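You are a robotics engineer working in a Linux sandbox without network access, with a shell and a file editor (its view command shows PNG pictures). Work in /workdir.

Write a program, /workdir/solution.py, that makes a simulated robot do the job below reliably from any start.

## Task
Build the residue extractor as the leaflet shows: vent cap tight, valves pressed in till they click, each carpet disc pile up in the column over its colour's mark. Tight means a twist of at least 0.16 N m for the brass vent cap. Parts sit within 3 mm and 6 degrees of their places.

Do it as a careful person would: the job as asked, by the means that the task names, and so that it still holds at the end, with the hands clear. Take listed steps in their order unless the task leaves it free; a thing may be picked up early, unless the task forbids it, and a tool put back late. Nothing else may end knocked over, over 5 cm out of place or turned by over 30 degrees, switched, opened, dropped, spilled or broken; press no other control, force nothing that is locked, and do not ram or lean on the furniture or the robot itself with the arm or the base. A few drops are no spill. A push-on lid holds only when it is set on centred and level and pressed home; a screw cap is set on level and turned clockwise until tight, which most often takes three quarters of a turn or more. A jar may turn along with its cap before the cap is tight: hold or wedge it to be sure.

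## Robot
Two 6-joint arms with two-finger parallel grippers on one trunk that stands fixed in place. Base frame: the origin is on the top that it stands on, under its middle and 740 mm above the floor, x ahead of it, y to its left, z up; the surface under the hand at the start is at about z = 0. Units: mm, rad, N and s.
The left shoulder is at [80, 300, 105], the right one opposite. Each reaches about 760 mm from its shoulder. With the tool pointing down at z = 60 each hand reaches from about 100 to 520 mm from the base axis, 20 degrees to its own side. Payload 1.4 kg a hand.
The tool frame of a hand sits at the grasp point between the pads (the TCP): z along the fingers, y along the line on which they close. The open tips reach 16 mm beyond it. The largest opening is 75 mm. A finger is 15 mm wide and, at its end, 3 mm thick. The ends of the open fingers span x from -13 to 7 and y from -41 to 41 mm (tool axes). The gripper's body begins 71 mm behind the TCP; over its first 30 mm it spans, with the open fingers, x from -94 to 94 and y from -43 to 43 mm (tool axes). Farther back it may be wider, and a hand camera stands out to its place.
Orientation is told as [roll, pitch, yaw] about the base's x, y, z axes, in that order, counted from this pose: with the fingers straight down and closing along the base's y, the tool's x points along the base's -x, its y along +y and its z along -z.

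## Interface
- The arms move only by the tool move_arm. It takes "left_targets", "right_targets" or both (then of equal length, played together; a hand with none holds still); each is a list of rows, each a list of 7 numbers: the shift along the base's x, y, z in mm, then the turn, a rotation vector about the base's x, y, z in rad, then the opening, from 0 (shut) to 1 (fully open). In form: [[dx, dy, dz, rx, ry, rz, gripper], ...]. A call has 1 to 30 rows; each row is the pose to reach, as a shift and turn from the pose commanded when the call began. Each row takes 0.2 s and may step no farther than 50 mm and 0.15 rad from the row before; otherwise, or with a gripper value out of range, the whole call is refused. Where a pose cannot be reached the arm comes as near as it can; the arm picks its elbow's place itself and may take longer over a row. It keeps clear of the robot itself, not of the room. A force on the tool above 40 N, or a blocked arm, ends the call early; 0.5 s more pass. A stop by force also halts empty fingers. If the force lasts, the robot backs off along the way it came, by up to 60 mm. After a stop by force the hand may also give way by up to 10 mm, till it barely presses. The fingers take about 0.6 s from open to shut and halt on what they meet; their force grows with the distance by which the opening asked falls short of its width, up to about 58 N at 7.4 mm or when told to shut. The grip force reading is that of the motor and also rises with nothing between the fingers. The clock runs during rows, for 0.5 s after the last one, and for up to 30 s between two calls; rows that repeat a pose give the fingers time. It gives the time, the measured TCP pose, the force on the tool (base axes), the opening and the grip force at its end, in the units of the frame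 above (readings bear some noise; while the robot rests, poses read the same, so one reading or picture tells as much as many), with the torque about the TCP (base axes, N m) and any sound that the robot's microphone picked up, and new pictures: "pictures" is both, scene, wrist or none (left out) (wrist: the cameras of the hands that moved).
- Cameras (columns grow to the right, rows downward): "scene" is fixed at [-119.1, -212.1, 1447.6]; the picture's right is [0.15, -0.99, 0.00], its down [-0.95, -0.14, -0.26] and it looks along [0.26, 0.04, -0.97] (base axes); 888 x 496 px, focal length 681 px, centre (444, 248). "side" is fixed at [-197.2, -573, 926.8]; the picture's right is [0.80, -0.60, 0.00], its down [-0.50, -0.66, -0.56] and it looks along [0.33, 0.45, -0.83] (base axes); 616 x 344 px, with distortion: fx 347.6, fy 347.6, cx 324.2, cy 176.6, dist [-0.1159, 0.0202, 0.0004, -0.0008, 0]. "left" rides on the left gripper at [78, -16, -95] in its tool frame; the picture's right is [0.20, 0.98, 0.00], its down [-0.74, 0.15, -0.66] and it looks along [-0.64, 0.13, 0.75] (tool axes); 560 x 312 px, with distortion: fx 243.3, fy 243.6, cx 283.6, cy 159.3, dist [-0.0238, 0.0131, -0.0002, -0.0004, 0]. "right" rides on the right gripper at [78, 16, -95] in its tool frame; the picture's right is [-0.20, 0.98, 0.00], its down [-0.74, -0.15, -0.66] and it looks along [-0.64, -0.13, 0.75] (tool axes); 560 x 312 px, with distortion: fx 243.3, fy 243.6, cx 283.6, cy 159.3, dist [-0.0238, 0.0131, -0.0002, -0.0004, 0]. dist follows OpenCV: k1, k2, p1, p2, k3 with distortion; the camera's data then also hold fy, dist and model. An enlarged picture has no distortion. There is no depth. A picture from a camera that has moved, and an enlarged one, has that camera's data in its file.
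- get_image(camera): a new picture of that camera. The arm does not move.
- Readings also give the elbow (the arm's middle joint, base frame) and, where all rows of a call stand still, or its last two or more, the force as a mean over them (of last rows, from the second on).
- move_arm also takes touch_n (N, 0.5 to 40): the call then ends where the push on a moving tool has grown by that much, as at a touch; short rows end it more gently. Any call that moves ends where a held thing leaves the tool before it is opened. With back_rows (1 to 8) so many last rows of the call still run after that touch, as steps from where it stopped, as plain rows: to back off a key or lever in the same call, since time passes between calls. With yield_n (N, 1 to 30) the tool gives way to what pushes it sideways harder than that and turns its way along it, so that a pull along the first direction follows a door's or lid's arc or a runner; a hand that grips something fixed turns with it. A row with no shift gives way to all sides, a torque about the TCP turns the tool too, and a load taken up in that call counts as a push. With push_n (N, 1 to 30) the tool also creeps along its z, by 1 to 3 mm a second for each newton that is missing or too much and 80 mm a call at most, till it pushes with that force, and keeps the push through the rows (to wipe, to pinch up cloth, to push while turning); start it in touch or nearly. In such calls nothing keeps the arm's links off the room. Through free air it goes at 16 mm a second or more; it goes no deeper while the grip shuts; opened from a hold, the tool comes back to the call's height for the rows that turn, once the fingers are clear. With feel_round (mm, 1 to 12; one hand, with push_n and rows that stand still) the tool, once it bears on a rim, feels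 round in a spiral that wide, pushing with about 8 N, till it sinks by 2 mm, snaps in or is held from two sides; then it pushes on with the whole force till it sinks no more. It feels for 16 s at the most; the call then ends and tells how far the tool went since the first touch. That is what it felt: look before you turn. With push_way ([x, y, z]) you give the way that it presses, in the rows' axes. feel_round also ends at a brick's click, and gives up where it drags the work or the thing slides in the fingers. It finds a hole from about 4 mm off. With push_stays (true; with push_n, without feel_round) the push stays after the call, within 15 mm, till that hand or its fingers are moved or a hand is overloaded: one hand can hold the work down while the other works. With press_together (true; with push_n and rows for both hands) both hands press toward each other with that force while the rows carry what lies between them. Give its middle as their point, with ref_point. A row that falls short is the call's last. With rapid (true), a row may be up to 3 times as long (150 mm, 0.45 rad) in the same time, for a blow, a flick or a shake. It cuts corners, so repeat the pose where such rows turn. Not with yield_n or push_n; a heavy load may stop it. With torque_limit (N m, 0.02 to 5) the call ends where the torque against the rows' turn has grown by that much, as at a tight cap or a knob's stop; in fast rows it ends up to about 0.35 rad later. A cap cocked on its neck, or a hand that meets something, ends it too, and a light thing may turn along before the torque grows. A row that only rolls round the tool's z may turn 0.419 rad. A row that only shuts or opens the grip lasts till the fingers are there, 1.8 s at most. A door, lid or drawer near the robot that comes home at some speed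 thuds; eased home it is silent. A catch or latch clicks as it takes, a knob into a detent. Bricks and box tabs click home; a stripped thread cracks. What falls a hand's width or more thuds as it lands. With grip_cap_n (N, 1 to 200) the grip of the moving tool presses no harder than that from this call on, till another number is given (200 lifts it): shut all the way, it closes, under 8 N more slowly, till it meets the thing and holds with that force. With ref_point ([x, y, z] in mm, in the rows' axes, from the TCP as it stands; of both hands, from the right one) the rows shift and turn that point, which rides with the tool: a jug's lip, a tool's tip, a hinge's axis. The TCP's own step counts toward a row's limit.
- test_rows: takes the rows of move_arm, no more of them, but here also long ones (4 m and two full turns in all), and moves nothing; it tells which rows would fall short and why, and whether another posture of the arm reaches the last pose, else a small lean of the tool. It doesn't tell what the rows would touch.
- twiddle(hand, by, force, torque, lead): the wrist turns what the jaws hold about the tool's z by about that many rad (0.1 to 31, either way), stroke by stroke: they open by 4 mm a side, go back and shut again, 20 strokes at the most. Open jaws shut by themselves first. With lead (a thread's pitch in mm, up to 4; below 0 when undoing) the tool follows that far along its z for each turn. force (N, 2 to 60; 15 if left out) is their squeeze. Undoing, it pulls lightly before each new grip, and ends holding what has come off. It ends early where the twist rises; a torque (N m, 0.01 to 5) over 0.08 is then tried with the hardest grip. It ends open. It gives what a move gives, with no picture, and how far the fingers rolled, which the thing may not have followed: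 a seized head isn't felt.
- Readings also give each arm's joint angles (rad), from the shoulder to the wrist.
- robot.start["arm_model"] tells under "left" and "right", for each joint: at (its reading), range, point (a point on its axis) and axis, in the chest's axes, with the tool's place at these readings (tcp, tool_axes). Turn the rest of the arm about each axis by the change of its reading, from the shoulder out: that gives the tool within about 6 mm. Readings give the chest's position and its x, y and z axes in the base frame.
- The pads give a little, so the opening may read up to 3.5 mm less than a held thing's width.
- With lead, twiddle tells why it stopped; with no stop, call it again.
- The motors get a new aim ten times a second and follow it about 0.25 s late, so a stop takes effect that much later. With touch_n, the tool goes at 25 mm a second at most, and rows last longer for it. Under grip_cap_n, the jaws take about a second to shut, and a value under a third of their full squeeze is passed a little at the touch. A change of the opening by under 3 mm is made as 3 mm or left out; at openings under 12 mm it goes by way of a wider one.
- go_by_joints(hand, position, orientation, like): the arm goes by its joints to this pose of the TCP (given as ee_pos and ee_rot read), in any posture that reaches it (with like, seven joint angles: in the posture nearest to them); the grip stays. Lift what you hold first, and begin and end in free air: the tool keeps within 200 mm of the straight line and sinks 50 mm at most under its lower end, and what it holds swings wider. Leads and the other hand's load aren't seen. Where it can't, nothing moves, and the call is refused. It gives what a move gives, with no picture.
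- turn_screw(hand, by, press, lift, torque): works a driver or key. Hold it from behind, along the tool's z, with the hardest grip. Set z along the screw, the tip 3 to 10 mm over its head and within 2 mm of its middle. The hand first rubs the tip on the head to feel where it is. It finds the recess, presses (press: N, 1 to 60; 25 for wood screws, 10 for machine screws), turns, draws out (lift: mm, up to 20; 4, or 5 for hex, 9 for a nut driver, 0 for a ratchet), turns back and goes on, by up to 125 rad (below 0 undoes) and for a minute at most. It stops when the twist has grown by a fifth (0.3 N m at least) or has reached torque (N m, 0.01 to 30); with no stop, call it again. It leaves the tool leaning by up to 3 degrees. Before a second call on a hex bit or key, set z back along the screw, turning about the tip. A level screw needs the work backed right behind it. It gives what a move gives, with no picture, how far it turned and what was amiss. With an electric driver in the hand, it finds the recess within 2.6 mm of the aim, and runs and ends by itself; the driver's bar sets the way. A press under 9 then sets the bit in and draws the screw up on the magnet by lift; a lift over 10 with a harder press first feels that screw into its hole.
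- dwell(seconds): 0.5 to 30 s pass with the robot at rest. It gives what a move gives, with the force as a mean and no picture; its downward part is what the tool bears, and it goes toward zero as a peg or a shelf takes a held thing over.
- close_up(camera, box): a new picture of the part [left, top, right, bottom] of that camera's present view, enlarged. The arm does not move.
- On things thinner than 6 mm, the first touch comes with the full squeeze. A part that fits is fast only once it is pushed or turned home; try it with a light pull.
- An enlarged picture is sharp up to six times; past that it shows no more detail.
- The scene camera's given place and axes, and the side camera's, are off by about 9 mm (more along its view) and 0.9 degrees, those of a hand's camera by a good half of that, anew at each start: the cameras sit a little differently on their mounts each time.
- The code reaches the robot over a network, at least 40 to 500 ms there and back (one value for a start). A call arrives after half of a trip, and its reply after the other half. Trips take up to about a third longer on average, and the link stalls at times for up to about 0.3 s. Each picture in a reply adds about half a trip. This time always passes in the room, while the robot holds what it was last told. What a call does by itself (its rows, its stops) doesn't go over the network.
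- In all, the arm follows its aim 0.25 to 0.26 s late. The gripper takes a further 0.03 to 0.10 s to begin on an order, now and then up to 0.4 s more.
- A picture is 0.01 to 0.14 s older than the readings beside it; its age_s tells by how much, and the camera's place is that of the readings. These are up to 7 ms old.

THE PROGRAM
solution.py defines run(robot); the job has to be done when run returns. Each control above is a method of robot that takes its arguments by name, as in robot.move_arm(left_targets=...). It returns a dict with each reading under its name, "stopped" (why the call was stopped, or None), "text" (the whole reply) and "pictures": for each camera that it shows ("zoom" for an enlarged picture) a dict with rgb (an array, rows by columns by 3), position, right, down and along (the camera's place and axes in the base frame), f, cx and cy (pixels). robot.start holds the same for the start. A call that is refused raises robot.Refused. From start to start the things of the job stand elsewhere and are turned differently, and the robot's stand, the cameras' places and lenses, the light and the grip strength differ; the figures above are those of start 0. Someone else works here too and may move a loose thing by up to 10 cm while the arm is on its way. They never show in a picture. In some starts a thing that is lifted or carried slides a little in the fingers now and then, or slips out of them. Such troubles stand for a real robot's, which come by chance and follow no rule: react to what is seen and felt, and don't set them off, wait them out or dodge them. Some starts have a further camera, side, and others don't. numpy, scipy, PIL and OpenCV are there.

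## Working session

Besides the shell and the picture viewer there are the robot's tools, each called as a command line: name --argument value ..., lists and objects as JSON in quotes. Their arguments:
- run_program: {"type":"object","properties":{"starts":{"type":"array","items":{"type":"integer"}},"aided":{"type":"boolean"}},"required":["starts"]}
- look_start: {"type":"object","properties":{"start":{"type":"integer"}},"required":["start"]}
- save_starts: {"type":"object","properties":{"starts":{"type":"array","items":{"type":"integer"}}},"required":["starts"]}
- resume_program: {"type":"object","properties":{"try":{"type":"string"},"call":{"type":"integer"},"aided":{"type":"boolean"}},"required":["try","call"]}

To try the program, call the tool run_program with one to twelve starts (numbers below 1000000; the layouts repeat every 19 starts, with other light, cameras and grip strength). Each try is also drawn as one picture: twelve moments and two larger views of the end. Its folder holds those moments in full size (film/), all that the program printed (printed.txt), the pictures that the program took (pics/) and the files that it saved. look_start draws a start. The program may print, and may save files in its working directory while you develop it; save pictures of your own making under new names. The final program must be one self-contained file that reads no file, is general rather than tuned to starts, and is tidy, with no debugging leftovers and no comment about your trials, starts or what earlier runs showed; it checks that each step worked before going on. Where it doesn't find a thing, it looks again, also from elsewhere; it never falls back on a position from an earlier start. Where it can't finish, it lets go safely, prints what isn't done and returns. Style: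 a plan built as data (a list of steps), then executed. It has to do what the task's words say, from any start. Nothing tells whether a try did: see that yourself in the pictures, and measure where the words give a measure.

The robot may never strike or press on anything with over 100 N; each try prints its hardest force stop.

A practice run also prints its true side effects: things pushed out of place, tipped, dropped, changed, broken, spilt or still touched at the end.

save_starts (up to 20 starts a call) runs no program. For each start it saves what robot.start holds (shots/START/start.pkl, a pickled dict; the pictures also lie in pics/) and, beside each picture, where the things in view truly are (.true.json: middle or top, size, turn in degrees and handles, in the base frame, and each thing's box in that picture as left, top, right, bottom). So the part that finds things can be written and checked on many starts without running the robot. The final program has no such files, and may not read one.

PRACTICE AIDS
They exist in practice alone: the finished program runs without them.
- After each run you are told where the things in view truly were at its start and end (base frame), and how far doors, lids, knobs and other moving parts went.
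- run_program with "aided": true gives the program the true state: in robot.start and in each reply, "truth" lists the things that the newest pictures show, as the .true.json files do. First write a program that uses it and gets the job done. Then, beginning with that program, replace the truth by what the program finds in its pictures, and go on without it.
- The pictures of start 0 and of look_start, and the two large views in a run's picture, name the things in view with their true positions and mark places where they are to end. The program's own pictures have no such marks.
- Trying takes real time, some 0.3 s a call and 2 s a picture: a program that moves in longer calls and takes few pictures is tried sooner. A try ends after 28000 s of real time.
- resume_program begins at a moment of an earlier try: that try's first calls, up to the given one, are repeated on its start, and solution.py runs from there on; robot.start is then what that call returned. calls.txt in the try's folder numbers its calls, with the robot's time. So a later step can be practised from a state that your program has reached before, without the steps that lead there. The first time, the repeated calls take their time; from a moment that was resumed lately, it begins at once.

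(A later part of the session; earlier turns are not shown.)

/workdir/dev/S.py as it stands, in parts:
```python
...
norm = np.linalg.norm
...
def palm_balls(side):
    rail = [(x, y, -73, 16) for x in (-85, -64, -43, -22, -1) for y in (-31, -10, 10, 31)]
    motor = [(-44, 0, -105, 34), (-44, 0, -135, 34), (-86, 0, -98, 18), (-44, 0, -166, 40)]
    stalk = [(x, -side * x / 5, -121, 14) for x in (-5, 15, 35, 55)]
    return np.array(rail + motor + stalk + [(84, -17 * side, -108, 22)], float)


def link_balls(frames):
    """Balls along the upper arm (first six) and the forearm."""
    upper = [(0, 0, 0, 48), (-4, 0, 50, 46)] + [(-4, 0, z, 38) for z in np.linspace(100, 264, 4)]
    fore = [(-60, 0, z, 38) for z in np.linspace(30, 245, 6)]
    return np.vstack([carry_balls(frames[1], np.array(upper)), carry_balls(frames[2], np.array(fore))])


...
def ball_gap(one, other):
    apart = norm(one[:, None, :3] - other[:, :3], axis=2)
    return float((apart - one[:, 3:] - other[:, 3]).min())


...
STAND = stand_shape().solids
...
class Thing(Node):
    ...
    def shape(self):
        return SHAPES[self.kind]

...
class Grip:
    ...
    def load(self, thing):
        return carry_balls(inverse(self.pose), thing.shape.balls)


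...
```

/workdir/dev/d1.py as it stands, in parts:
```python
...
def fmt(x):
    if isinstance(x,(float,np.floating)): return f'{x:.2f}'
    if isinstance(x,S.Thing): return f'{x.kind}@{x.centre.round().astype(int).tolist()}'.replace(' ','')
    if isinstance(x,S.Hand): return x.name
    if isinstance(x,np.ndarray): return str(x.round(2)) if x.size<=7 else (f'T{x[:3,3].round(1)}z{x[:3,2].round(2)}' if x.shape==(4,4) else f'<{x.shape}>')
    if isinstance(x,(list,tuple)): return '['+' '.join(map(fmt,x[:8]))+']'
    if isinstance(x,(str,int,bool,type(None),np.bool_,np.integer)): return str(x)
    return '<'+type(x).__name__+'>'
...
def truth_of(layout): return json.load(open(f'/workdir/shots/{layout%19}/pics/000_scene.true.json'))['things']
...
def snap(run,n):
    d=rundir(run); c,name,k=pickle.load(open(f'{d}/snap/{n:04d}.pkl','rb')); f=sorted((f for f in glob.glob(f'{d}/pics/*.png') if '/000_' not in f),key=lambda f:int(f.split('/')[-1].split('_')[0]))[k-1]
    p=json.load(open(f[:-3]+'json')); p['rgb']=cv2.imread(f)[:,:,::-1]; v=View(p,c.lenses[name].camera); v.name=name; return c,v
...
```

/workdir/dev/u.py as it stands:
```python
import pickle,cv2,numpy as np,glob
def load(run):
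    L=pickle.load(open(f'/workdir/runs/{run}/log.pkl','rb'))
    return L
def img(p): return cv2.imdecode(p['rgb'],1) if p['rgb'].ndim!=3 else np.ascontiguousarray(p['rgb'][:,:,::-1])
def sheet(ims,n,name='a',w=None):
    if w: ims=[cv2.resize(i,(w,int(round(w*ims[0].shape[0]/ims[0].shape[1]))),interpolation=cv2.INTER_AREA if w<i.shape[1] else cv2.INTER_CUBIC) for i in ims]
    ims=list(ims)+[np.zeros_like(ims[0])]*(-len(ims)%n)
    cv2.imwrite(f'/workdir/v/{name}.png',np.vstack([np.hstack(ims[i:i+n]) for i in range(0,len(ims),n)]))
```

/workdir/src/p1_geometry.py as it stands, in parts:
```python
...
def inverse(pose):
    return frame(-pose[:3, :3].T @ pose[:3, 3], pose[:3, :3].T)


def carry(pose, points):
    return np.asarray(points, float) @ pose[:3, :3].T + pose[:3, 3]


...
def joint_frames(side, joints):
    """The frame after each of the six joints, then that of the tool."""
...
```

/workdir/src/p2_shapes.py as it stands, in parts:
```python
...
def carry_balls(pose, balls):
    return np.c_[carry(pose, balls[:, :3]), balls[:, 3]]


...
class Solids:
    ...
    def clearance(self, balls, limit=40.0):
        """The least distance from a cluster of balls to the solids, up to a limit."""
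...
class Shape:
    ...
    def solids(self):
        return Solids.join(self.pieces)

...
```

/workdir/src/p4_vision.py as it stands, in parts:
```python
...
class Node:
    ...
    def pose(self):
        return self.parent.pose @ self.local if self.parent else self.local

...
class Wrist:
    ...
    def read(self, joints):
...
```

```bash
cd /workdir/dev; cat t87.py; python t87.py 2>&1 | cut -c1-200 | head -90
```

```text
# table of the pushes on valves
from d1 import *
import re
for d in sorted(glob.glob('/workdir/runs/024*')):
    L=pickle.load(open(d+'/log.pkl','rb')); txt=open(d+'/out.txt').read().splitlines(); hand=None
    for i,l in enumerate(txt):
        m=re.search(r'PICK (\w+) (\w+).* lean (\d+)',l)
        if m: hand,kind,lean=m.groups()
        m=re.match(r'\[(\d+) .*enter .* True',l)
        if m and kind=='valve':
            n=int(m[1]); p0=np.array([r for _,_,r in L[:n] if hand+'_ee_pos' in r][-1][hand+'_ee_pos']); off=np.zeros(6); out=[]
            for mth,k,r in L[n:n+9]:
                if mth!='move_arm' or len(k[hand+'_targets'])>4 and off.any() and k[hand+'_targets'][-1][2]>0: break
                off+=k[hand+'_targets'][-1][:6]; p=np.array(r[hand+'_ee_pos'])-p0; q=r[hand+'_joint angles']
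                out.append(f"{norm(off[:3]-p):.0f}mm/{norm(off[3:]):.2f} z{p[2]:.1f} F{r[hand+'_force'][2]:.0f}"+(' SNAP' if 'snap' in r['text'] else '')+(' STOP' if r['stopped'] else ''))
                if r['stopped'] or 'snap' in r['text']: break
            print(d[-3:],lean,np.round(q,1)[[1,3,4,5]],' | '.join(out))
228 72 [-0.1  2.4 -0.3  1. ] 52mm/0.16 z-4.1 F8 | 92mm/0.32 z-9.3 F13 | 136mm/0.47 z-10.8 F2 SNAP STOP
229 72 [-0.   2.3 -0.4  1.6] 60mm/0.19 z-6.5 F9 | 113mm/0.36 z-11.8 F15 | 170mm/0.53 z-11.0 F2 SNAP STOP
231 64 [0.2 2.2 1.3 0.5] 19mm/0.06 z-3.8 F6 | 33mm/0.12 z-8.4 F12 | 47mm/0.21 z-9.7 F13 | 64mm/0.26 z-14.8 F20 SNAP
231 72 [0.6 1.6 0.6 2.8] 45mm/0.13 z-4.8 F8 | 52mm/0.20 z-7.9 F9 | 96mm/0.32 z-14.9 F17 SNAP
231 96 [ 0.3  2.5 -1.3  0.7] 45mm/0.16 z-4.2 F8 | 79mm/0.31 z-9.7 F12 | 106mm/0.43 z-16.6 F16 SNAP
232 72 [-1.   2.7  0.5  2.7] 23mm/0.09 z-1.5 F9 | 42mm/0.18 z-3.5 F14 | 65mm/0.29 z-6.5 F18 | 85mm/0.37 z-6.7 F18 | 104mm/0.46 z-6.7 F18 | 116mm/0.52 z-7.6 F20 | 126mm/0.58 z-12.3 F15 | 143mm/0.63 z-1
232 72 [ 0.4  1.7 -0.3  1.4] 68mm/0.19 z-7.3 F8 | 133mm/0.37 z-6.5 F1 STOP
235 56 [-0.3  2.2  0.5  2.2] 31mm/0.10 z-1.4 F6 | 56mm/0.21 z-5.9 F10 | 83mm/0.33 z-14.4 F17 SNAP
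235 56 [-0.   2.1  0.4  2.3] 31mm/0.11 z-2.5 F7 | 56mm/0.21 z-7.2 F13 | 86mm/0.34 z-15.5 F18 SNAP
235 72 [-0.3  2.5 -0.1  2.5] 32mm/0.12 z-5.3 F7 | 43mm/0.19 z-7.2 F9 | 84mm/0.33 z-17.1 F17 SNAP
235 56 [0.2 1.8 0.5 2.3] 29mm/0.10 z-2.9 F6 | 63mm/0.22 z-8.8 F13 | 80mm/0.31 z-14.3 F13 SNAP
236 80 [ 0.2  2.2 -0.7  1.6] 67mm/0.20 z-7.2 F7 | 125mm/0.39 z-13.4 F14 | 187mm/0.58 z-11.9 F3 SNAP STOP
236 56 [0.5 1.3 0.7 2.4] 16mm/0.12 z-21.9 F1
236 56 [0.6 1.3 0.7 2.4] 22mm/0.12 z-16.8 F3 | 23mm/0.22 z-48.9 F3
236 56 [0.6 1.3 0.8 2.4] 23mm/0.13 z-17.5 F2 | 19mm/0.21 z-54.4 F2
237 56 [0.6 1.1 0.9 0.6] 30mm/0.10 z-4.9 F8 | 48mm/0.18 z-7.1 F11 | 74mm/0.28 z-13.4 F14 SNAP
237 72 [ 0.   2.2 -0.4  1.5] 61mm/0.19 z-6.8 F8 | 114mm/0.36 z-12.1 F15 | 169mm/0.54 z-11.8 F2 SNAP STOP
238 72 [ 0.5  1.6 -0.2  1.8] 67mm/0.18 z-6.9 F9 | 116mm/0.34 z-10.7 F14 | 186mm/0.53 z-11.4 F1 SNAP STOP
239 72 [-0.9  2.7  0.5  2.6] 22mm/0.09 z-3.3 F7 | 41mm/0.18 z-7.5 F11 | 68mm/0.32 z-12.5 F10 | 89mm/0.40 z-14.6 F14 SNAP
239 16 [-0.3  1.9  1.4  1. ] 6mm/0.05 z-8.5 F2 | 12mm/0.10 z-21.7 F3 | 30mm/0.16 z-36.9 F6
242 64 [0.5 1.5 0.1 1.7] 54mm/0.16 z-3.9 F8 | 109mm/0.32 z-5.6 F1 STOP
242 56 [0.8 1.  0.6 0.8] 26mm/0.10 z-3.1 F8 | 92mm/0.27 z-9.7 F13 | 104mm/0.36 z-14.9 F14 SNAP
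242 72 [-0.9  2.7  0.5  0.5] 22mm/0.09 z-2.7 F8 | 41mm/0.17 z-6.3 F11 | 62mm/0.27 z-11.7 F16 SNAP
```

```bash
cd /workdir/runs; cat 02[34]*/out.txt | grep "  ! " | sed -E 's/^\[[0-9]+ [0-9]+s\]//; s/[0-9]+(\.[0-9]+)?/N/g' | sort | uniq -c | sort -rn | cut -c1-330 | head -20; cat 02[34]*/out.txt | grep "TROUBLE" | sed -E 's/^\[[0-9]+ [0-9]+s\]//' | sort | uniq -c | sort -rn | cut -c1-200
```

```text
    543    ! move_arm None [stops so far: N]
    158    ! move_arm None [stops so far: N, the hardest at N N]
     16    ! go_by_joints None [stops so far: N]
     13    ! move_arm stopped in row N (left hand): the force on the tool passed its limit at N N (the readings are from after the stop); the commanded pose is now the measured one [stops so far: N, the hardest at N N stopped in row N (left hand): the force on the tool passed its limit at N N (the readings are from after the sto
     10    ! move_arm None [the right forearm leant on something, up to N N stops so far: N]
     10    ! move_arm None [the left forearm leant on something, up to N N stops so far: N]
     10    ! move_arm None [heard: snap]
      7    ! go_by_joints None [stops so far: N, the hardest at N N]
      5    ! move_arm stopped in row N (left hand): the arm was blocked; the commanded pose is now the measured one [heard: snap stops so far: N stopped in row N (left hand): the arm was blocked; the commanded pose is now the measured one]
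      5    ! move_arm None [heard: thud]
      2    ! move_arm stopped in row N (left hand): the arm was blocked; the commanded pose is now the measured one [stops so far: N stopped in row N (left hand): the arm was blocked; the commanded pose is now the measured one]
      2    ! move_arm None [heard: snap stops so far: N]
      1    ! move_arm stopped in row N (right hand): the held thing left the tool; the commanded pose is now the measured one [stopped in row N (right hand): the held thing left the tool; the commanded pose is now the measured one]
      1    ! move_arm stopped in row N (right hand): the arm was blocked (arm near the robot's body); the commanded pose is now the measured one [stops so far: N stopped in row N (right hand): the arm was blocked (arm near the robot's body); the commanded pose is now the measured one]
      1    ! move_arm stopped in row N (left hand): the arm was blocked (arm near the other arm); the commanded pose is now the measured one [stops so far: N, the hardest at N N stopped in row N (left hand): the arm was blocked (arm near the other arm); the commanded pose is now the measured one]
      1    ! move_arm None [heard: pop stops so far: N]
     28    TROUBLE the left arm did not get where it was sent
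     13    TROUBLE there is no place to put the valve down
     13    TROUBLE the lid was not seen under the valve
      9    TROUBLE the valve does not sit right
      7    TROUBLE the right arm did not get where it was sent
      7    TROUBLE the left arm was stopped: stopped in row 4 (left hand): the arm was blocked; the commanded pose is now the measured one
      6    TROUBLE the valve would not go in
      3    TROUBLE there is no room for the fingers at the valve
      3    TROUBLE the valve is no longer where it was
      3    TROUBLE the fingers have missed the valve
      2    TROUBLE there is no room for the fingers at the cap
      2    TROUBLE the left arm was stopped: stopped in row 8 (left hand): the force on the tool passed its limit at 42 N (the readings are from after the stop); the commanded pose is now the measured
      2    TROUBLE the left arm was stopped: stopped in row 7 (left hand): the force on the tool passed its limit at 42 N (the readings are from after the stop); the commanded pose is now the measured
      2    TROUBLE the left arm was stopped: stopped in row 7 (left hand): the force on the tool passed its limit at 41 N (the readings are from after the stop); the commanded pose is now the measured
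      2    TROUBLE the fingers did not close on the disc as they should
      2    TROUBLE the disc does not sit right
      2    TROUBLE the column is no longer where it was
      2    TROUBLE no way was found to bring a lid to its place
      1    TROUBLE the right arm was stopped: stopped in row 4 (right hand): the held thing left the tool; the commanded pose is now the measured one
      1    TROUBLE the right arm was stopped: stopped in row 28 (right hand): the arm was blocked (arm near the robot's body); the commanded pose is now the measured one
      1    TROUBLE the right arm cannot keep to a straight line
      1    TROUBLE the left arm was stopped: stopped in row 9 (left hand): the force on the tool passed its limit at 43 N (the readings are from after the stop); the commanded pose is now the measured
      1    TROUBLE the left arm was stopped: stopped in row 9 (left hand): the force on the tool passed its limit at 42 N (the readings are from after the stop); the commanded pose is now the measured
      1    TROUBLE the left arm was stopped: stopped in row 7 (left hand): the force on the tool passed its limit at 44 N (the readings are from after the stop); the commanded pose is now the measured
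      1    TROUBLE the left arm was stopped: stopped in row 6 (left hand): the force on the tool passed its limit at 44 N (the readings are from after the stop); the commanded pose is now the measured
      1    TROUBLE the left arm was stopped: stopped in row 6 (left hand): the force on the tool passed its limit at 43 N (the readings are from after the stop); the commanded pose is now the measured
      1    TROUBLE the left arm was stopped: stopped in row 6 (left hand): the force on the tool passed its limit at 41 N (the readings are from after the stop); the commanded pose is now the measured
      1    TROUBLE the left arm was stopped: stopped in row 27 (left hand): the force on the tool passed its limit at 42 N (the readings are from after the stop); the commanded pose is now the measure
      1    TROUBLE the left arm was stopped: stopped in row 26 (left hand): the arm was blocked (arm near the other arm); the commanded pose is now the measured one
      1    TROUBLE the cap would not go in
      1    TROUBLE no free path for the right arm
```

```bash
cd /workdir/src; cat p6_search.py; cat ../dev/t50.py
```

```text
# --------------------------------------------------------- searching a picture

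RESTING_TILTS = {"valve": (90, 0, 180), "column": (0, 82, 180), "vial": (0, 90),
                 "disc": (0, 180, 90), "cap": (0, 180, 90)}
COLOURFUL = ("valve", "disc", "cap")
SPOTS = np.array([(x, y, 0.0) for x in range(-20, 800, 20) for y in range(-940, 760, 20)
                  if math.hypot(x - 60, abs(y) - 300) < 720])


def resting(kind, tilt, yaw=0.0):
    """The pose of a part that rests on the table with its middle over the origin."""
    shape, pose = SHAPES[kind], turn(2, yaw) @ turn(1, math.radians(tilt))
    x, y, _ = carry(pose, shape.middle)
    return shifted(pose, (-x, -y, -carry(pose, shape.corners)[:, 2].min()))


def overhead(view, spots, height, grain):
    """The view as if its camera looked straight down: a shift on the table is one in it."""
    low, high = spots[:, :2].min(0), spots[:, :2].max(0)
    size = ((high - low) / grain).astype(int) + 1
    flat = np.mgrid[:size[0], :size[1]].T * grain * [1, -1] + [low[0], high[1]]
    pixels, depths = view.project(np.dstack([flat, np.full(flat.shape[:2], height)]))
    source = cv2.GaussianBlur(view.image, (0, 0), 0.4 * grain * view.scale(spots.mean(0)))
    centre = (view.eye[:2] - flat[0, 0]) * [1, -1] / grain + 0.5
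    top = View({"rgb": sample(source, pixels), "f": (view.eye[2] - height) / grain, "cx": centre[0], "cy": centre[1]},
               SimpleNamespace(pose=frame(view.eye, np.diag([1.0, -1.0, -1.0]))))
    top.level(1)[1][~view.inside(pixels) | (depths < 20)] = 0
    return top


def busy_spots(view, spots, kind):
    """Those of the spots near which the picture has edges and, if the part has them, colours."""
    image, ways, _ = view.level(2)
    sign = norm(ways, axis=2) > 0.5
    if kind in COLOURFUL:
        balanced = image / view.camera.white + 1
        sign &= np.ptp(balanced, axis=2) > 0.17 * balanced.max(2)
    size = 2 * int(8 * view.scale(spots.mean(0))) + 1
    share = cv2.blur(sign.astype(np.float32), (size, size))
    return spots[sample(share, view.project(spots + UP * 10)[0][None] / 2)[0] > 0.02]


def likely_poses(view, kind, spots):
    """Resting poses near the spots, those first at which the part's edges match best."""
    shape, found = SHAPES[kind], []
    grain, border = float(np.clip(shape.radius / 28, 0.9, 4)), shape.radius * 1.6 + 25
    for tilt in RESTING_TILTS.get(kind, (0,)):
        height = carry(resting(kind, tilt), shape.middle)[2]
        top = overhead(view, np.vstack([spots - border, spots + border]), height, grain)
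        reach = float(np.clip(1.3 * grain * (view.eye[2] - height) / height, 20, 40 * grain))
        period = np.pi if kind in ("rack", "lid", "plate", "strip") else 2 * np.pi
        upright = kind in RESTING_TILTS and tilt % 180 == 0
        yaws = np.linspace(0, period, 1 if upright else int(period * shape.radius / grain / 4), endpoint=False)
        rests = [resting(kind, tilt, yaw) for yaw in yaws if kind != "leaflet" or math.cos(yaw) > 0.2]
        blocks = (spots - spots.min(0)) // (2 * reach)
        for block in np.unique(blocks, axis=0):
            near = spots[(blocks == block).all(1)]
            place, steps = (near.min(0) + near.max(0)) / 2, int((np.ptp(near, axis=0).max() / 2 + 14) / grain)
            maps = []
            for rest in rests:
                trace = Trace(top, shape, shifted(rest, place), NOTHING, 3.0, 50, cropped=False)
                scores = shift_scores(top.level(1)[1], trace.pixels, trace.normals, steps)
                maps.append(scores * min(1, len(trace) / 25))
            for value, x, y in peaks(np.max(maps, axis=0), 3, 6):
                rest = rests[int(np.argmax([scores[y, x] for scores in maps]))]
                found.append((value, shifted(rest, place + np.array([x - steps, steps - y, 0]) * grain)))
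    return [pose for value, pose in sorted(found, key=lambda item: -item[0]) if value > 0.2]


def chroma(colour):
    return np.asarray(colour, float) / np.mean(colour)


def tint_of(colour):
    """The name of a colour that is given relative to the table around it."""
    name = min(TINTS, key=lambda name: norm(chroma(colour) - chroma(TINTS[name])))
    if name == "grey":
        return "white" if colour.mean() > 1.08 else "dark" if colour.mean() < 0.75 else "grey"
    return name


def name_piles(colours):
    """Shares the names of the pile colours out among some colours, of which some may be None."""
    def mismatch(names):
        return sum(norm(chroma(colour) - chroma(TINTS[name])) ** 2
                   for colour, name in zip(colours, names) if colour is not None)

    return min(itertools.permutations(PILES, len(colours)), key=mismatch)


def colours_at(view, points, blockers):
    """The colours of those of the points that the view can see."""
    pixels, depths = view.project(points)
    seen = view.inside(pixels) & (depths > 20) & ~blockers.hide(points, view.eye)
    return sample(view.smooth, pixels[None])[0][seen] + 1.0


def table_white(view, blockers):
    """The colour cast of a camera, from the greyest spots of the table ahead."""
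    colours = colours_at(view, SPOTS[norm(SPOTS - [300, 0, 0], axis=1) < 420], blockers)
    colours = np.vstack([np.ones(3), colours / colours.mean(1, keepdims=True)])
    return np.median(colours[np.argsort(colours.std(1))[:len(colours) * 2 // 3 + 1]], axis=0)


def bare_table(view, blockers):
    """The spots at which a view shows the grey or blue top of the bench, rather than a wall."""
    grid = np.mgrid[-200:780:20, -960:980:20, 0:1][..., 0].T.astype(float)
    pixels, depths = view.project(grid)
    colours = (sample(view.smooth, pixels) + 1) / view.camera.white
    seen = view.inside(pixels) & (depths > 50)
    seen[seen] = ~blockers.hide(grid[seen], view.eye)
    level = colours.mean(2)
    tints = colours / level[..., None]
    grey = (norm(tints - 1, axis=2) < 0.06) & (level > 0.45 * np.percentile(np.r_[level[seen], 0], 75))
    table = seen & (grey | (tints[..., 2] - tints[..., 0] > 0.3))
    return grid[cv2.erode(table.astype(np.uint8), np.ones((3, 3), np.uint8), borderValue=0) > 0]


def patch_colours(view, shape, pose, blockers):
    """The colour of each patch of a shape; None where too little of it shows."""
    blockers = Solids.join([blockers, shape.solids.moved(pose).grown(-0.5)])
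    angles = np.arange(0, 2 * np.pi, 0.15)
    around = np.c_[np.cos(angles), np.sin(angles), 0 * angles] * (shape.radius + 12)
    table = colours_at(view, around + carry(pose, shape.middle) * [1, 1, 0], blockers)
    light = view.camera.white * (np.median(table.mean(1)) if len(table) > 4 else np.median(view.smooth[::8, ::8]))
    found = []
    for spots, _ in shape.patches:
        points, normals = carry(pose, spots[:, :3]), spots[:, 3:] @ pose[:3, :3].T
        facing = normals @ unit(view.eye - points.mean(0)) > 0.4
        colours = colours_at(view, points[facing], blockers) if facing.any() else []
        found.append(np.median(colours, axis=0) / light if len(colours) >= 8 else None)
    return found


def colour_checks(view, shape, pose, blockers):
    """For each patch of a shape that shows, whether it has the right colour."""
    colours = patch_colours(view, shape, pose, blockers)
    return [tint_of(colour) in tints for colour, (_, tints) in zip(colours, shape.patches) if colour is not None]


def has_its_colours(view, shape, pose, blockers):
    return set(colour_checks(view, shape, pose, blockers)) == {True}
from d1 import *
import d1,sys
from multiprocessing import Pool
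NT=[0]
def permits(h,path,op):
    NT[0]+=1; return min(Space(h.cell,h,postures=[h.cell.parking(h.cell.other(h))]).gaps(q,op)[2] for q in path)>float(os.environ.get('GAP',5))
S.Hand.permits=permits
def load(d):
    lay=int(d.split('start')[1])%19
    if os.path.exists(d+'/scout.pkl'):
        s=pickle.load(open(d+'/scout.pkl','rb')); c=s.cell; s.unsettled=False
        T=truth_of(lay); c.things=[t for t in c.things if t.kind not in('rack','lid','vial','column','disc')]
        for tt in T:
            k,p=truthpose(tt)
            if k=='valve': continue
            if k in RESTING_TILTS and tt['tilt']>60: p=shifted(resting(k,min(RESTING_TILTS[k],key=lambda x:abs(x-tt['tilt'])),np.radians(tt['yaw'])),np.array(tt['centre'])*[1,1,0])
            t=Thing(c.filter,k,p,[1]*3+[.01]*3); c.things.append(t)
            if k=='disc': t.pile=np.array(TINTS[tt['name'].split()[0]])
        return s
    s=pickle.load(open(sorted(glob.glob(d+'/cp/*.pkl'))[0],'rb')).scout
    for t in s.cell.all_of('cap'): t.put(shifted(resting('cap',0),t.centre*[1,1,0]),t.sigmas)
    return s
def setq(h,q): h.wrist.joints=h.wrist.reading_for(q); h.wrist.correct(np.zeros(30))
def dry(s,name):
    for h in s.cell.hands: h.mishaps=[]
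    c=s.cell; F=Fitter(s); out=[]; NT[0]=0; t0=time.process_time(); n=0
    def pick(tr):
        setq(c.other(tr.hand),c.parking(c.other(tr.hand))); F.tr=tr
        out.append(f'{tr.thing.kind[:3]}{tr.hand.name[0].upper()}{"" if tr.final else "~"}{math.degrees(tr.grip.lean):.0f}:{tr.take.cost:.1f}+{tr.put.cost:.1f}')
    def end(h,st): setq(h,solve_joints(h.side,st.above))
    def set_down(h,st): F.tr.thing.put(st.part,[1]*6); F.tr.thing.put(*settled(F.tr.thing)); end(h,st)
    def insert(h,seat,st): t=F.tr.thing; t.put(F.entry(seat,np.mean(seat.depths)),[1]*6,F.supports(seat)[-1]); F.filled[seat]=t; end(h,st)
    def reach(h,t,g,st): out.append(f'[{h.name[0].upper()}{math.degrees(g.lean):.0f}:{st.cost:.1f}]'); end(h,st); raise StopIteration
    F.porter.pick=pick; F.porter.set_down=set_down; F.insert=insert; F.porter.reach=reach; s.complete=lambda:0
    bs=F.best_stroke
    def best(cap): r=bs(cap); out.append(f'stroke{len(r[2])}'); return r
    F.best_stroke=best; bad=0
    for st in make_plan(PILES):
        for i in range(7):
            if st.is_done(F): break
            try: st.skill(F,st.seat); n+=1
            except StopIteration:
                F.fastened.add(st.seat); t=F.filled[st.seat]; t.put(F.entry(st.seat,11),[1]*6,t.parent)
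            except Trouble as e:
                out.append(f'\n   !!{st.title}: {e} {[fmt(t) for t in F.candidates(st.seat)]}\n'); bad=1
                if st.skill is Fitter.install:
                    t=(F.candidates(st.seat) or [Thing(c.filter,st.seat.kind,np.eye(4),[1]*6)])[0]; t.put(F.entry(st.seat,np.mean(st.seat.depths)),[1]*6,F.supports(st.seat)[-1]); F.filled[st.seat]=t
                else: F.fastened.add(st.seat)
        else: out.append('\n !!LOOP\n')
    return f'{name} trips {n} tests {NT[0]} cpu {time.process_time()-t0:.0f} '+' '.join(out)
def job(d):
    try: return dry(load(d),d.split('/')[-1]+f' L{int(d.split("start")[1])%19}')
    except Exception: return d+traceback.format_exc()[-700:]
if __name__=='__main__':
    for r in Pool(2).imap(job,[d for a in sys.argv[1:] for d in sorted(glob.glob(f'/workdir/runs/{a}*'))]): print(r,flush=True)
```

```bash
cd /workdir/runs; grep -l "leant" 02[34]*/out.txt; for f in $(grep -l "leant" 02[34]*/out.txt); do echo $f; grep -B6 -m1 "leant" $f | cut -c1-170; grep leant $f | cut -c1-110 | head -12; done; grep -l "force on the tool passed" 02[34]*/out.txt; grep -B8 -m1 "force on the tool passed" 024*/out.txt | cut -c1-190
```

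```text
024_start236/out.txt
024_start236/out.txt
[569 766s]   recheck right valve@[158,-143,10]
[570 766s]       NOFIT right lid m 0.24/0.51 n 322 sur 4 2.1px [-0.1  0.8 -1.2 -0.1 -0.3  0.1]
[570 766s]   confirm right valve@[158,-143,10] 0.48
[571 766s]       fit right valve m 0.74/0.78 n 217 sur 8 4.8px [-0.5 -0.   1.3 -1.5 -0.   0.3]
[571 766s]       fit right disc m 0.76/0.81 n 53 sur 5 1.3px [-1.8 -0.9 -0.3 -0.2  0.1 -0.1]
[571 766s]       fit right cap m 0.64/0.70 n 72 sur 2 1.4px [-0.6  0.2  0.3  0.2  0.2 -0. ]
[572 768s]   ! move_arm None [the right forearm leant on something, up to 5 N stops so far: 1]
[572 768s]   ! move_arm None [the right forearm leant on something, up to 5 N stops so far: 1]
[574 770s]   ! move_arm None [the right forearm leant on something, up to 7 N stops so far: 1]
[575 772s]   ! move_arm None [the right forearm leant on something, up to 8 N stops so far: 1]
[576 773s]   ! move_arm None [the right forearm leant on something, up to 11 N stops so far: 1]
[577 774s]   ! move_arm None [the right forearm leant on something, up to 11 N stops so far: 1]
[578 776s]   ! move_arm None [the right forearm leant on something, up to 12 N stops so far: 1]
[579 777s]   ! move_arm None [the right forearm leant on something, up to 13 N stops so far: 1]
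[580 779s]   ! move_arm None [the right forearm leant on something, up to 15 N stops so far: 1]
[581 780s]   ! move_arm None [the right forearm leant on something, up to 14 N stops so far: 1]
[582 782s]   ! move_arm None [the right forearm leant on something, up to 11 N stops so far: 1]
[619 814s]   ! move_arm None [the left forearm leant on something, up to 10 N stops so far: 1]
[621 816s]   ! move_arm None [the left forearm leant on something, up to 8 N stops so far: 1]
024_start228/out.txt
024_start229/out.txt
024_start237/out.txt
024_start228/out.txt-[462 729s]   ! move_arm None [stops so far: 1]
024_start228/out.txt-[462 729s]   back_off left
024_start228/out.txt-[462 729s]   back_off right
024_start228/out.txt-[462 729s]   set_aside left
024_start228/out.txt-[467 729s]   set_down left <Stance>
024_start228/out.txt-[468 732s]   ! move_arm None [stops so far: 1]
024_start228/out.txt-[469 732s]       NOFIT left plate m 0.04/0.20 n 424 sur 10 1.3px [-5.  -0.9 -2.2  0.   0.8 -0.3]
024_start228/out.txt-[470 732s]       NOFIT left valve m 0.09/0.24 n 163 sur 4 5.1px [ 2.6 -0.   1.   0.  -4.8 -0.1]
024_start228/out.txt:[471 735s]   ! move_arm stopped in row 9 (left hand): the force on the tool passed its limit at 42 N (the readings are from after the stop); the commanded pose is now th
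--
024_start229/out.txt-[317 429s]   set_aside left
024_start229/out.txt-[318 433s]   ! move_arm None [stops so far: 1]
024_start229/out.txt-[335 433s]   set_down left <Stance>
024_start229/out.txt-[336 443s]   ! move_arm None [stops so far: 1]
024_start229/out.txt-[337 443s]       fit left plate m 0.53/0.61 n 342 sur 20 1.0px [-3.9  0.7 -3.7  0.4  0.8 -0.1]
024_start229/out.txt-[337 443s]       fit left foot m 0.80/0.82 n 39 sur 4 0.8px [-2.8  1.5 -3.1  0.3  0.1 -0.3]
024_start229/out.txt-[337 443s]       fit left foot m 0.68/0.79 n 48 sur 19 1.8px [-2.1  2.5  0.4  0.1  0.2 -0.1]
024_start229/out.txt-[338 443s]       NOFIT left valve m 0.24/0.25 n 187 sur 6 5.1px [-1.6  1.3  0.2 -3.6 -3.7  0.4]
024_start229/out.txt:[339 446s]   ! move_arm stopped in row 6 (left hand): the force on the tool passed its limit at 44 N (the readings are from after the stop); the commanded pose is now th
--
024_start237/out.txt-[496 559s]   recover
024_start237/out.txt-[497 560s]   ! move_arm None [stops so far: 1]
024_start237/out.txt-[497 560s]   back_off left
024_start237/out.txt-[498 562s]   ! move_arm None [stops so far: 1]
024_start237/out.txt-[498 562s]   back_off right
024_start237/out.txt-[498 562s]   set_aside left
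024_start237/out.txt-[499 566s]   ! move_arm None [stops so far: 1]
024_start237/out.txt-[517 566s]   set_down left <Stance>
024_start237/out.txt:[518 574s]   ! move_arm stopped in row 27 (left hand): the force on the tool passed its limit at 42 N (the readings are from after the stop); the commanded pose is now t
```

```bash
cd /workdir/runs/024_start236; grep -n -E "=====|TROUBLE|PICK|leant|pushed|heard|enter" out.txt | cut -c1-150 | sed -n 1,200p | awk -F'[][ ]' '$2>480 && $2<700' | uniq | head -60; cd ../../dev; python - <<'E'
from d1 import *
c,v=snap('024_start236',571)
L=pickle.load(open('/workdir/runs/024_start236/log.pkl','rb'))
for n in (568,571,575,581,618,620):
    r=L[n][2]
    if 'right_elbow' in r: print(n,r['right_elbow'],r['right_ee_pos'],r['right_joint angles'],'|',r['left_elbow'],r['left_ee_pos'],r['left_joint angles'])
for t in c.things: print(fmt(t),end=' ')
E
```

```text
758:[546 718s]   PICK right valve@[82,-112,10] to T[ 160.  -157.     9.6]z[0. 1. 0.] lean 96 h 27 cost 0.05 0.01
788:[568 762s] ===== press valve 1 into its port cpu 152.72
789:[568 762s]   PICK right valve@[158,-143,10] final lean 56 h 23 cost 0.24 0.88
797:[572 768s]   ! move_arm None [the right forearm leant on something, up to 5 N stops so far: 1]
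799:[574 770s]   ! move_arm None [the right forearm leant on something, up to 7 N stops so far: 1]
800:[575 772s]   ! move_arm None [the right forearm leant on something, up to 8 N stops so far: 1]
801:[576 773s]   ! move_arm None [the right forearm leant on something, up to 11 N stops so far: 1]
802:[577 774s]   ! move_arm None [the right forearm leant on something, up to 11 N stops so far: 1]
803:[578 776s]   ! move_arm None [the right forearm leant on something, up to 12 N stops so far: 1]
804:[579 777s]   ! move_arm None [the right forearm leant on something, up to 13 N stops so far: 1]
805:[580 779s]   ! move_arm None [the right forearm leant on something, up to 15 N stops so far: 1]
807:[581 780s]   ! move_arm None [the right forearm leant on something, up to 14 N stops so far: 1]
809:[582 782s]   ! move_arm None [the right forearm leant on something, up to 11 N stops so far: 1]
811:[582 782s]   TROUBLE no free path for the right arm
812:[582 782s] ===== press valve 1 into its port cpu 153.80
827:[614 799s]   PICK left valve@[77,-105,10] final lean 56 h 23 cost 0.27 1.82
837:[619 814s]   ! move_arm None [the left forearm leant on something, up to 10 N stops so far: 1]
839:[621 816s]   ! move_arm None [the left forearm leant on something, up to 8 N stops so far: 1]
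840:[622 817s]   ! move_arm None [the left forearm leant on something, up to 11 N stops so far: 1]
841:[623 818s]   ! move_arm None [the left forearm leant on something, up to 10 N stops so far: 1]
842:[624 819s]   ! move_arm None [the left forearm leant on something, up to 13 N stops so far: 1]
843:[625 820s]   ! move_arm None [the left forearm leant on something, up to 14 N stops so far: 1]
844:[626 821s]   ! move_arm None [the left forearm leant on something, up to 15 N stops so far: 1]
845:[627 822s]   ! move_arm None [the left forearm leant on something, up to 14 N stops so far: 1]
847:[628 823s]   ! move_arm None [the left forearm leant on something, up to 9 N stops so far: 1]
849:[629 825s]   ! move_arm None [the left forearm leant on something, up to 7 N stops so far: 1]
910:[652 844s]   enter left [left scene side] <Seat> -> True
914:[655 849s]     pushed [-11.59  13.21 -29.38] 
982:[687 872s]   enter left [left scene side] <Seat> -> True
987:[691 879s]     pushed [-17.73  20.41 -54.32] 
568 [100.0, -181.2, 347.1] [166.2, -125.4, 58.6] [1.248, 0.412, 0.0, 1.838, 1.422, 1.759, -0.335] | [-46.9, 227.0, 322.0] [267.3, 433.8, 181.8] [-0.597, -0.604, 0.0, 2.155, 0.834, 1.538, 0.009]
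571 [104.0, -166.1, 340.0] [165.3, -122.9, 21.3] [1.253, 0.478, 0.0, 1.901, 1.286, 1.758, -0.33] | [-46.9, 227.0, 322.0] [267.3, 433.8, 181.8] [-0.597, -0.604, 0.0, 2.155, 0.834, 1.538, 0.009]
575 [104.1, -165.9, 339.3] [164.6, -122.9, 21.3] [1.257, 0.478, 0.0, 1.901, 1.286, 1.758, -0.33] | [-46.9, 227.0, 322.0] [267.4, 433.9, 181.9] [-0.597, -0.604, 0.0, 2.155, 0.834, 1.538, 0.009]
581 [100.1, -177.9, 346.0] [165.7, -122.6, 56.3] [1.253, 0.422, 0.0, 1.831, 1.419, 1.759, -0.332] | [-46.9, 227.0, 322.0] [267.4, 433.9, 181.9] [-0.597, -0.604, 0.0, 2.155, 0.834, 1.538, 0.009]
618 [-38.1, -235.1, 330.1] [260.4, -436.7, 165.1] [-0.59, -0.548, 0.0, 2.154, 0.874, 1.573, -0.042] | [132.0, 104.9, 290.1] [80.2, -124.4, 34.1] [1.218, 0.792, 0.0, 1.312, 1.173, 0.96, 1.133]
620 [-38.1, -235.1, 330.1] [260.4, -436.7, 165.2] [-0.59, -0.548, 0.0, 2.154, 0.874, 1.573, -0.044] | [132.2, 104.0, 289.7] [79.7, -125.9, 33.1] [1.22, 0.794, 0.0, 1.314, 1.164, 0.96, 1.133]
foot@[58,301,2] foot@[60,-299,1] rack@[428,-20,31] leaflet@[569,-151,130] plate@[300,165,10] base@[272,-137,43] lid@[285,-107,100] strip@[270,-419,8] column@[119,204,33] column@[180,60,33] column@[500,137,33] disc@[192,-209,6] cap@[142,-197,8] column@[310,65,33] disc@[130,-283,6] valve@[158,-143,10] disc@[158,-399,4] disc@[406,-475,6] valve@[537,245,10] vial@[243,-323,28] vial@[127,19,28] vial@[537,-432,28] valve@[367,-53,10] vial@[361,-177,28] 
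```

```bash
cd /workdir/runs/024_start236; ls film | head -30; ls; sed -n 575,580p calls.txt; ls pics | awk -F_ '{print $2}' | sort | uniq -c; grep -n "scene\|side" out.txt | awk -F'[][ ]' '$2>540 && $2<660' | cut -c1-100 | head
```

```text
00_0s.png
01_52s.png
02_92s.png
03_152s.png
04_221s.png
05_341s.png
06_471s.png
07_687s.png
08_812s.png
09_975s.png
10_1140s.png
11_1399s.png
calls.txt
cp
dbg
film
film.png
log.pkl
out.txt
pics
printed.txt
snap
solution.py
575 771.7 s move_arm
576 773.1 s move_arm
577 774.5 s move_arm
578 776.0 s move_arm
579 777.4 s move_arm
580 778.9 s move_arm
     86 left.json
     86 left.png
     76 right.json
     76 right.png
      4 scene.json
      4 scene.png
      2 side.json
      2 side.png
    392 zoom.json
    392 zoom.png
817:[583 783s]   set_aside right
853:[630 831s]   watchers left <Seat> <Stance> -> [left scene side]
856:[632 831s]       fit scene rack m 0.68/0.73 n 204 sur 11 0.5px [ 1.9 -0.3  0.6  0.  -0.1 -0. ]
857:[632 831s]       fit scene plate m 0.68/0.75 n 190 sur 8 0.5px [ 1.5 -0.5 -0.3 -0.  -0.   0. ]
858:[632 831s]       NOFIT scene lid m 0.25/0.33 n 230 sur 0 0.5px [ 0.  -0.2  0.3  0.   0.   0. ]
859:[632 831s]       fit scene base m 0.63/0.64 n 212 sur 0 0.4px [ 0.1 -0.1  0.1  0.  -0.  -0.1]
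860:[632 831s]       fit scene leaflet m 0.51/0.72 WIDE n 291 sur 4 0.5px [-2.2 -6.9 -2.3  0.3 -0.3 
861:[632 831s]       NOFIT scene strip m 0.43/0.46 n 97 sur 0 0.4px [-0.  -0.1  0.1 -0.   0.   0. ]
862:[632 831s]       fit scene foot m 0.52/0.89 n 32 sur 1 0.5px [-0.4 -0.   0.3  0.  -0.   0.1]
864:[633 831s]       fit side base m 0.46/0.49 n 100 sur 0 0.3px [-0.1  0.8 -0.5  0.  -0.  -0. ]
```

```bash
cd /workdir/runs/024_start236; python - <<'E'
import cv2,numpy as np
a=cv2.imread('film/08_812s.png'); b=cv2.imread('film/07_687s.png'); print(a.shape)
cv2.imwrite('/workdir/v/a.png',np.vstack([a,b]))
E
```

```text
(400, 640, 3)
```

View /workdir/v/a.png

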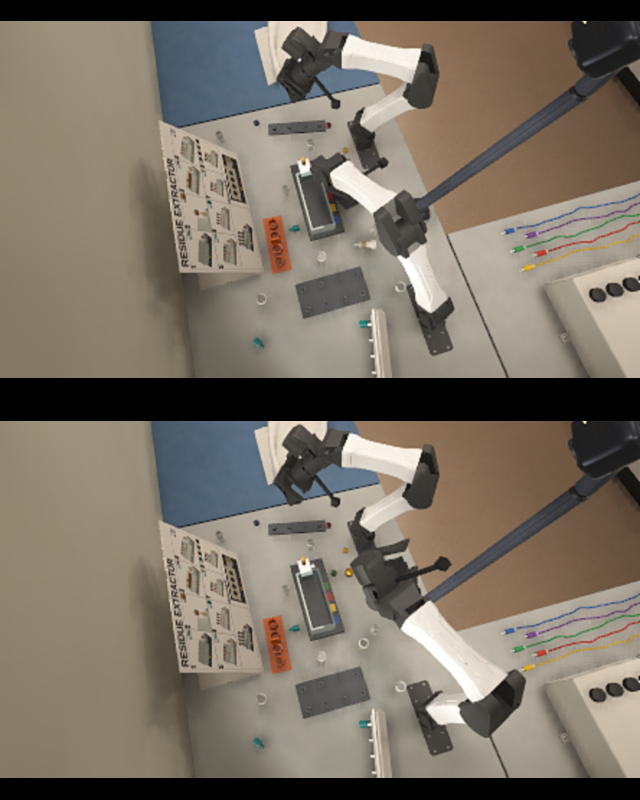

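```bash
cd /workdir/dev; python - <<'E'
from d1 import *
for n,m,hn in ((571,575,'right'),(617,620,'left')):
    f=sorted(glob.glob('/workdir/runs/024_start236/snap/*.pkl')); k=max(int(x[-8:-4]) for x in f if int(x[-8:-4])<=m)
    c,v=snap('024_start236',k)
    L=pickle.load(open('/workdir/runs/024_start236/log.pkl','rb'))
    h=[x for x in c.hands if x.name==hn][0]; h.read(L[m][2]); q=h.joints; print(hn,q,h.pose.round(2)[:3])
    fr=joint_frames(h.side,q); print('frames',[f[:3,3].round() for f in fr])
    P=carry_balls(fr[-1],palm_balls(h.side)); K=link_balls(fr)
    for t in c.things:
        a,b=t.solids.clearance(P,60),t.solids.clearance(K,60)
        if min(a,b)<50: print(fmt(t),round(a,1),round(b,1))
    print('stand',STAND.clearance(P,90),STAND.clearance(K[2:],90),'own',ball_gap(P,K[:6]),ball_gap(P,K[6:]))
E
tail -30 /workdir/runs/024_start236/printed.txt | cut -c1-250
```

```text
right [ 1.26  0.48  1.91  1.3   0.19 -0.27] [[   0.     -1.      0.02  160.35]
 [  -0.84   -0.01   -0.54 -127.65]
 [   0.55   -0.01   -0.84   22.59]]
frames [array([  60., -300.,  105.]), array([  66., -281.,  105.]), array([ 104., -164.,  339.]), array([169.,  37., 201.]), array([157.,  -0., 138.]), array([157.,  -0., 138.]), array([ 160., -128.,   23.])]
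base@[272,-137,43] 16.9 60
lid@[285,-108,100] 41.7 60
column@[180,60,33] 16.3 60
disc@[129,-283,6] 60 45.0
valve@[159,-142,10] 38.8 60
vial@[127,19,28] 8.9 60
stand 65.49955749511719 12.4390869140625 own 64.055158076408 -3.705165866289832
left [-1.2   0.81  1.32  1.24  0.57 -1.14] [[  -0.82   -0.01   -0.57   87.34]
 [   0.      1.     -0.02 -108.27]
 [   0.57   -0.02   -0.82   25.74]]
frames [array([ 60., 300., 105.]), array([ 67., 281., 105.]), array([137., 104., 288.]), array([ 224., -120.,  210.]), array([ 218., -104.,  138.]), array([ 218., -104.,  138.]), array([  87., -108.,   26.])]
base@[272,-137,43] 10.7 60
lid@[285,-107,100] 12.1 51.3
column@[119,204,33] 60 1.5
disc@[192,-209,6] 44.9 60
cap@[142,-197,8] 33.2 60
valve@[77,-105,10] 39.4 60
stand 86.34996795654297 0.950103759765625 own 195.46013711678535 -3.7467504568459873
Trouble: the left arm was stopped: stopped in row 4 (left hand): the arm was blocked; the commanded pose is now the measured one
Trouble: the left arm did not get where it was sent
Trouble: no free path for the right arm
Trouble: the valve would not go in
SKIP press valve 1 into its port
Trouble: the lid was not seen under the valve
Trouble: the lid was not seen under the valve
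Trouble: the fingers have missed the valve
Trouble: the valve is no longer where it was
SKIP press valve 2 into its port
Trouble: the lid was not seen under the valve
Trouble: the lid was not seen under the valve
Not done: press valve 3 into its port; press valve 4 into its port; put column 3 into its valve; put column 4 into its valve; put the red disc into its column; put the green disc into its column
```

```bash
cd /workdir/dev; python - <<'E'
from d1 import *
L=pickle.load(open('/workdir/runs/024_start236/log.pkl','rb'))
for hn,rng in (('right',range(567,584)),('left',range(614,631))):
  for n in rng:
    m,k,r=L[n]
    if m=='move_arm' and hn+'_targets' in k: print(n+1,hn,len(k[hn+'_targets']),np.round(k[hn+'_targets'][-1],2),r[hn+'_ee_pos'],r[hn+'_force'],r[hn+'_joint angles'],'LEANT' if 'leant' in r['text'] else '')
E
```

```text
569 right 11 [-3.29 -3.24  3.61 -0.78  0.01  0.01  0.47] [166.2, -125.4, 58.6] [1.0, 1.7, 0.4] [1.248, 0.412, 0.0, 1.838, 1.422, 1.759, -0.335] 
572 right 9 [ -1.01   0.34 -40.23  -0.01   0.     0.     0.47] [165.3, -122.9, 21.3] [-1.0, -3.5, 1.3] [1.253, 0.478, 0.0, 1.901, 1.286, 1.758, -0.33] LEANT
574 right 4 [-0.34 -2.48  0.06 -0.01  0.   -0.    0.47] [165.3, -123.1, 21.3] [-1.1, -1.8, 2.0] [1.253, 0.478, 0.0, 1.901, 1.286, 1.758, -0.33] LEANT
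575 right 4 [-0.56 -1.77 -0.41 -0.01  0.   -0.    0.47] [165.0, -123.0, 21.2] [0.8, -0.1, 2.7] [1.255, 0.478, 0.0, 1.901, 1.286, 1.758, -0.33] LEANT
576 right 4 [-0.57 -1.71 -0.44 -0.01  0.    0.    0.47] [164.6, -122.9, 21.3] [-0.4, -1.5, 2.2] [1.257, 0.478, 0.0, 1.901, 1.286, 1.758, -0.33] LEANT
577 right 4 [-0.37 -1.76 -0.46 -0.01  0.   -0.    0.47] [164.6, -123.1, 21.3] [-0.2, -0.3, 2.1] [1.257, 0.478, 0.0, 1.901, 1.286, 1.758, -0.33] LEANT
578 right 4 [-0.36 -1.74 -0.4  -0.01  0.   -0.    0.47] [165.2, -123.6, 21.0] [-0.1, -0.2, 3.6] [1.253, 0.478, 0.0, 1.902, 1.286, 1.758, -0.332] LEANT
579 right 4 [-0.39 -1.57 -0.41 -0.01  0.    0.    0.47] [165.0, -123.5, 21.0] [-1.3, -1.9, 3.6] [1.255, 0.478, 0.0, 1.902, 1.286, 1.758, -0.332] LEANT
580 right 4 [-0.48 -1.56 -0.37 -0.01  0.   -0.    0.47] [164.6, -123.3, 20.9] [-0.1, -0.3, 4.9] [1.257, 0.478, 0.0, 1.901, 1.286, 1.758, -0.332] LEANT
581 right 2 [0. 0. 0. 0. 0. 0. 0.] [164.7, -123.4, 21.1] [0.2, -1.5, 5.4] [1.255, 0.478, 0.0, 1.901, 1.286, 1.758, -0.33] LEANT
582 right 6 [ 3.98 15.12 46.1   0.08 -0.03  0.    0.  ] [165.7, -122.6, 56.3] [0.4, 1.2, -1.7] [1.253, 0.422, 0.0, 1.831, 1.419, 1.759, -0.332] LEANT
583 right 2 [ 0. -0.  0.  0.  0.  0.  0.] [165.7, -122.7, 56.4] [-0.2, 2.1, -1.0] [1.253, 0.422, 0.0, 1.831, 1.419, 1.759, -0.332] 
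616 left 25 [-187.72 -555.71 -126.13   -0.45    1.3    -0.57    0.47] [80.4, -121.5, 56.1] [-1.5, 1.9, 0.6] [1.215, 0.754, 0.0, 1.288, 1.239, 0.967, 1.145] 
619 left 8 [ -2.93  -2.66 -29.88  -0.     0.01  -0.01   0.47] [80.2, -124.4, 34.1] [-1.5, 1.9, 1.9] [1.218, 0.792, 0.0, 1.312, 1.173, 0.96, 1.133] LEANT
621 left 2 [-0.53  0.36 -0.89  0.   -0.   -0.    0.47] [79.7, -125.9, 33.1] [-1.7, 2.8, 0.7] [1.22, 0.794, 0.0, 1.314, 1.164, 0.96, 1.133] LEANT
622 left 2 [-1.08  2.49 -3.7   0.01  0.01 -0.    0.47] [79.5, -126.0, 33.1] [-0.7, 0.8, 1.5] [1.22, 0.794, 0.0, 1.314, 1.164, 0.96, 1.134] LEANT
623 left 2 [-0.89  2.38 -4.37  0.01  0.    0.    0.47] [79.6, -125.8, 32.4] [-0.4, 0.8, 4.0] [1.22, 0.796, 0.0, 1.314, 1.164, 0.962, 1.134] LEANT
624 left 2 [-0.76  2.56 -4.43  0.01  0.   -0.    0.47] [79.8, -125.4, 31.7] [1.0, -1.0, 3.3] [1.22, 0.796, 0.0, 1.314, 1.164, 0.967, 1.133] LEANT
625 left 2 [-0.89  2.34 -3.99  0.01  0.   -0.    0.47] [79.8, -125.4, 31.2] [1.3, -1.4, 4.4] [1.222, 0.794, 0.0, 1.316, 1.161, 0.969, 1.133] LEANT
626 left 2 [-0.1   1.48 -1.37  0.   -0.   -0.    0.47] [80.4, -125.7, 29.2] [3.1, -3.1, 5.3] [1.222, 0.792, 0.0, 1.323, 1.148, 0.976, 1.136] LEANT
627 left 2 [-0.02  0.15  0.15 -0.01 -0.01  0.    0.47] [81.1, -127.0, 26.6] [0.3, 0.6, 4.6] [1.222, 0.784, 0.0, 1.346, 1.114, 0.977, 1.138] LEANT
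628 left 2 [ 0. -0.  0.  0.  0.  0.  0.] [81.1, -126.8, 26.7] [-2.0, 3.1, 3.7] [1.222, 0.784, 0.0, 1.346, 1.114, 0.977, 1.138] LEANT
629 left 5 [  6.45 -14.87  48.75  -0.09  -0.04   0.     0.  ] [81.8, -124.2, 44.8] [0.0, 0.0, -1.7] [1.218, 0.761, 0.0, 1.311, 1.185, 0.981, 1.138] LEANT
630 left 26 [186.09 -59.93 123.39  -0.21  -1.57  -0.03   0.  ] [265.3, -187.3, 181.2] [0.4, 0.0, -0.4] [1.356, 0.515, 0.0, 1.196, 0.702, 2.367, 0.798] 
```

```bash
cd /workdir/dev; python - <<'E'
from d1 import *
L=pickle.load(open('/workdir/runs/024_start236/log.pkl','rb'))
for n,m,hn in ((571,575,'right'),(617,620,'left')):
    f=sorted(glob.glob('/workdir/runs/024_start236/snap/*.pkl')); k=max(int(x[-8:-4]) for x in f if int(x[-8:-4])<=m)
    c,v=snap('024_start236',k)
    h=[x for x in c.hands if x.name==hn][0]; h.read(L[m][2]); fr=joint_frames(h.side,h.joints)
    for t in c.things:
        if t.kind in('lid','leaflet','foot'): continue
        P=carry(t.pose,t.shape.corners); d=norm(P-fr[5][:3,3],axis=1); i=np.argmin(d)
        if t.kind=='base':
            P=carry(t.pose,[(x,y,88) for x in range(-96,97,6) for y in (-37,37)]); d=norm(P-fr[5][:3,3],axis=1); i=np.argmin(d)
        if d[i]<130: print(hn,fmt(t),P[i].round(),'tool',carry(inverse(fr[-1]),P[i]).round(),'link5',carry(inverse(fr[4]),P[i]).round(),'link4',carry(inverse(fr[3]),P[i]).round())
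print([(t['name'],t['centre']) for t in truth_of(236) if norm(np.array(t['centre'][:2])-[157,0])<140])
E
ls /workdir/shots/8/pics
```

```text
right base@[272,-137,43] [246. -11.  89.] tool [ -61.  -88. -117.] link5 [-40. -80.  49.] link4 [-40. -88. 107.]
right column@[180,60,33] [175.  46.  67.] tool [-121.  -17. -132.] link5 [-79.   4.  34.] link4 [-79.  -3. 109.]
right vial@[127,19,28] [137.  15.  56.] tool [-102.   21. -106.] link5 [-50.  36.  60.] link4 [-50.  24. 140.]
left base@[272,-137,43] [ 247. -101.   88.] tool [ -96.    4. -142.] link5 [-18.  49.  24.] link4 [-18.  28. 121.]
[('collecting vial', [133.0, 16.0, 28.0]), ('filter column', [187.0, 57.0, 34.0])]
000_left.json
000_left.png
000_left.true.json
000_right.json
000_right.png
000_right.true.json
000_scene.json
000_scene.png
000_scene.true.json
000_side.json
000_side.png
000_side.true.json
```

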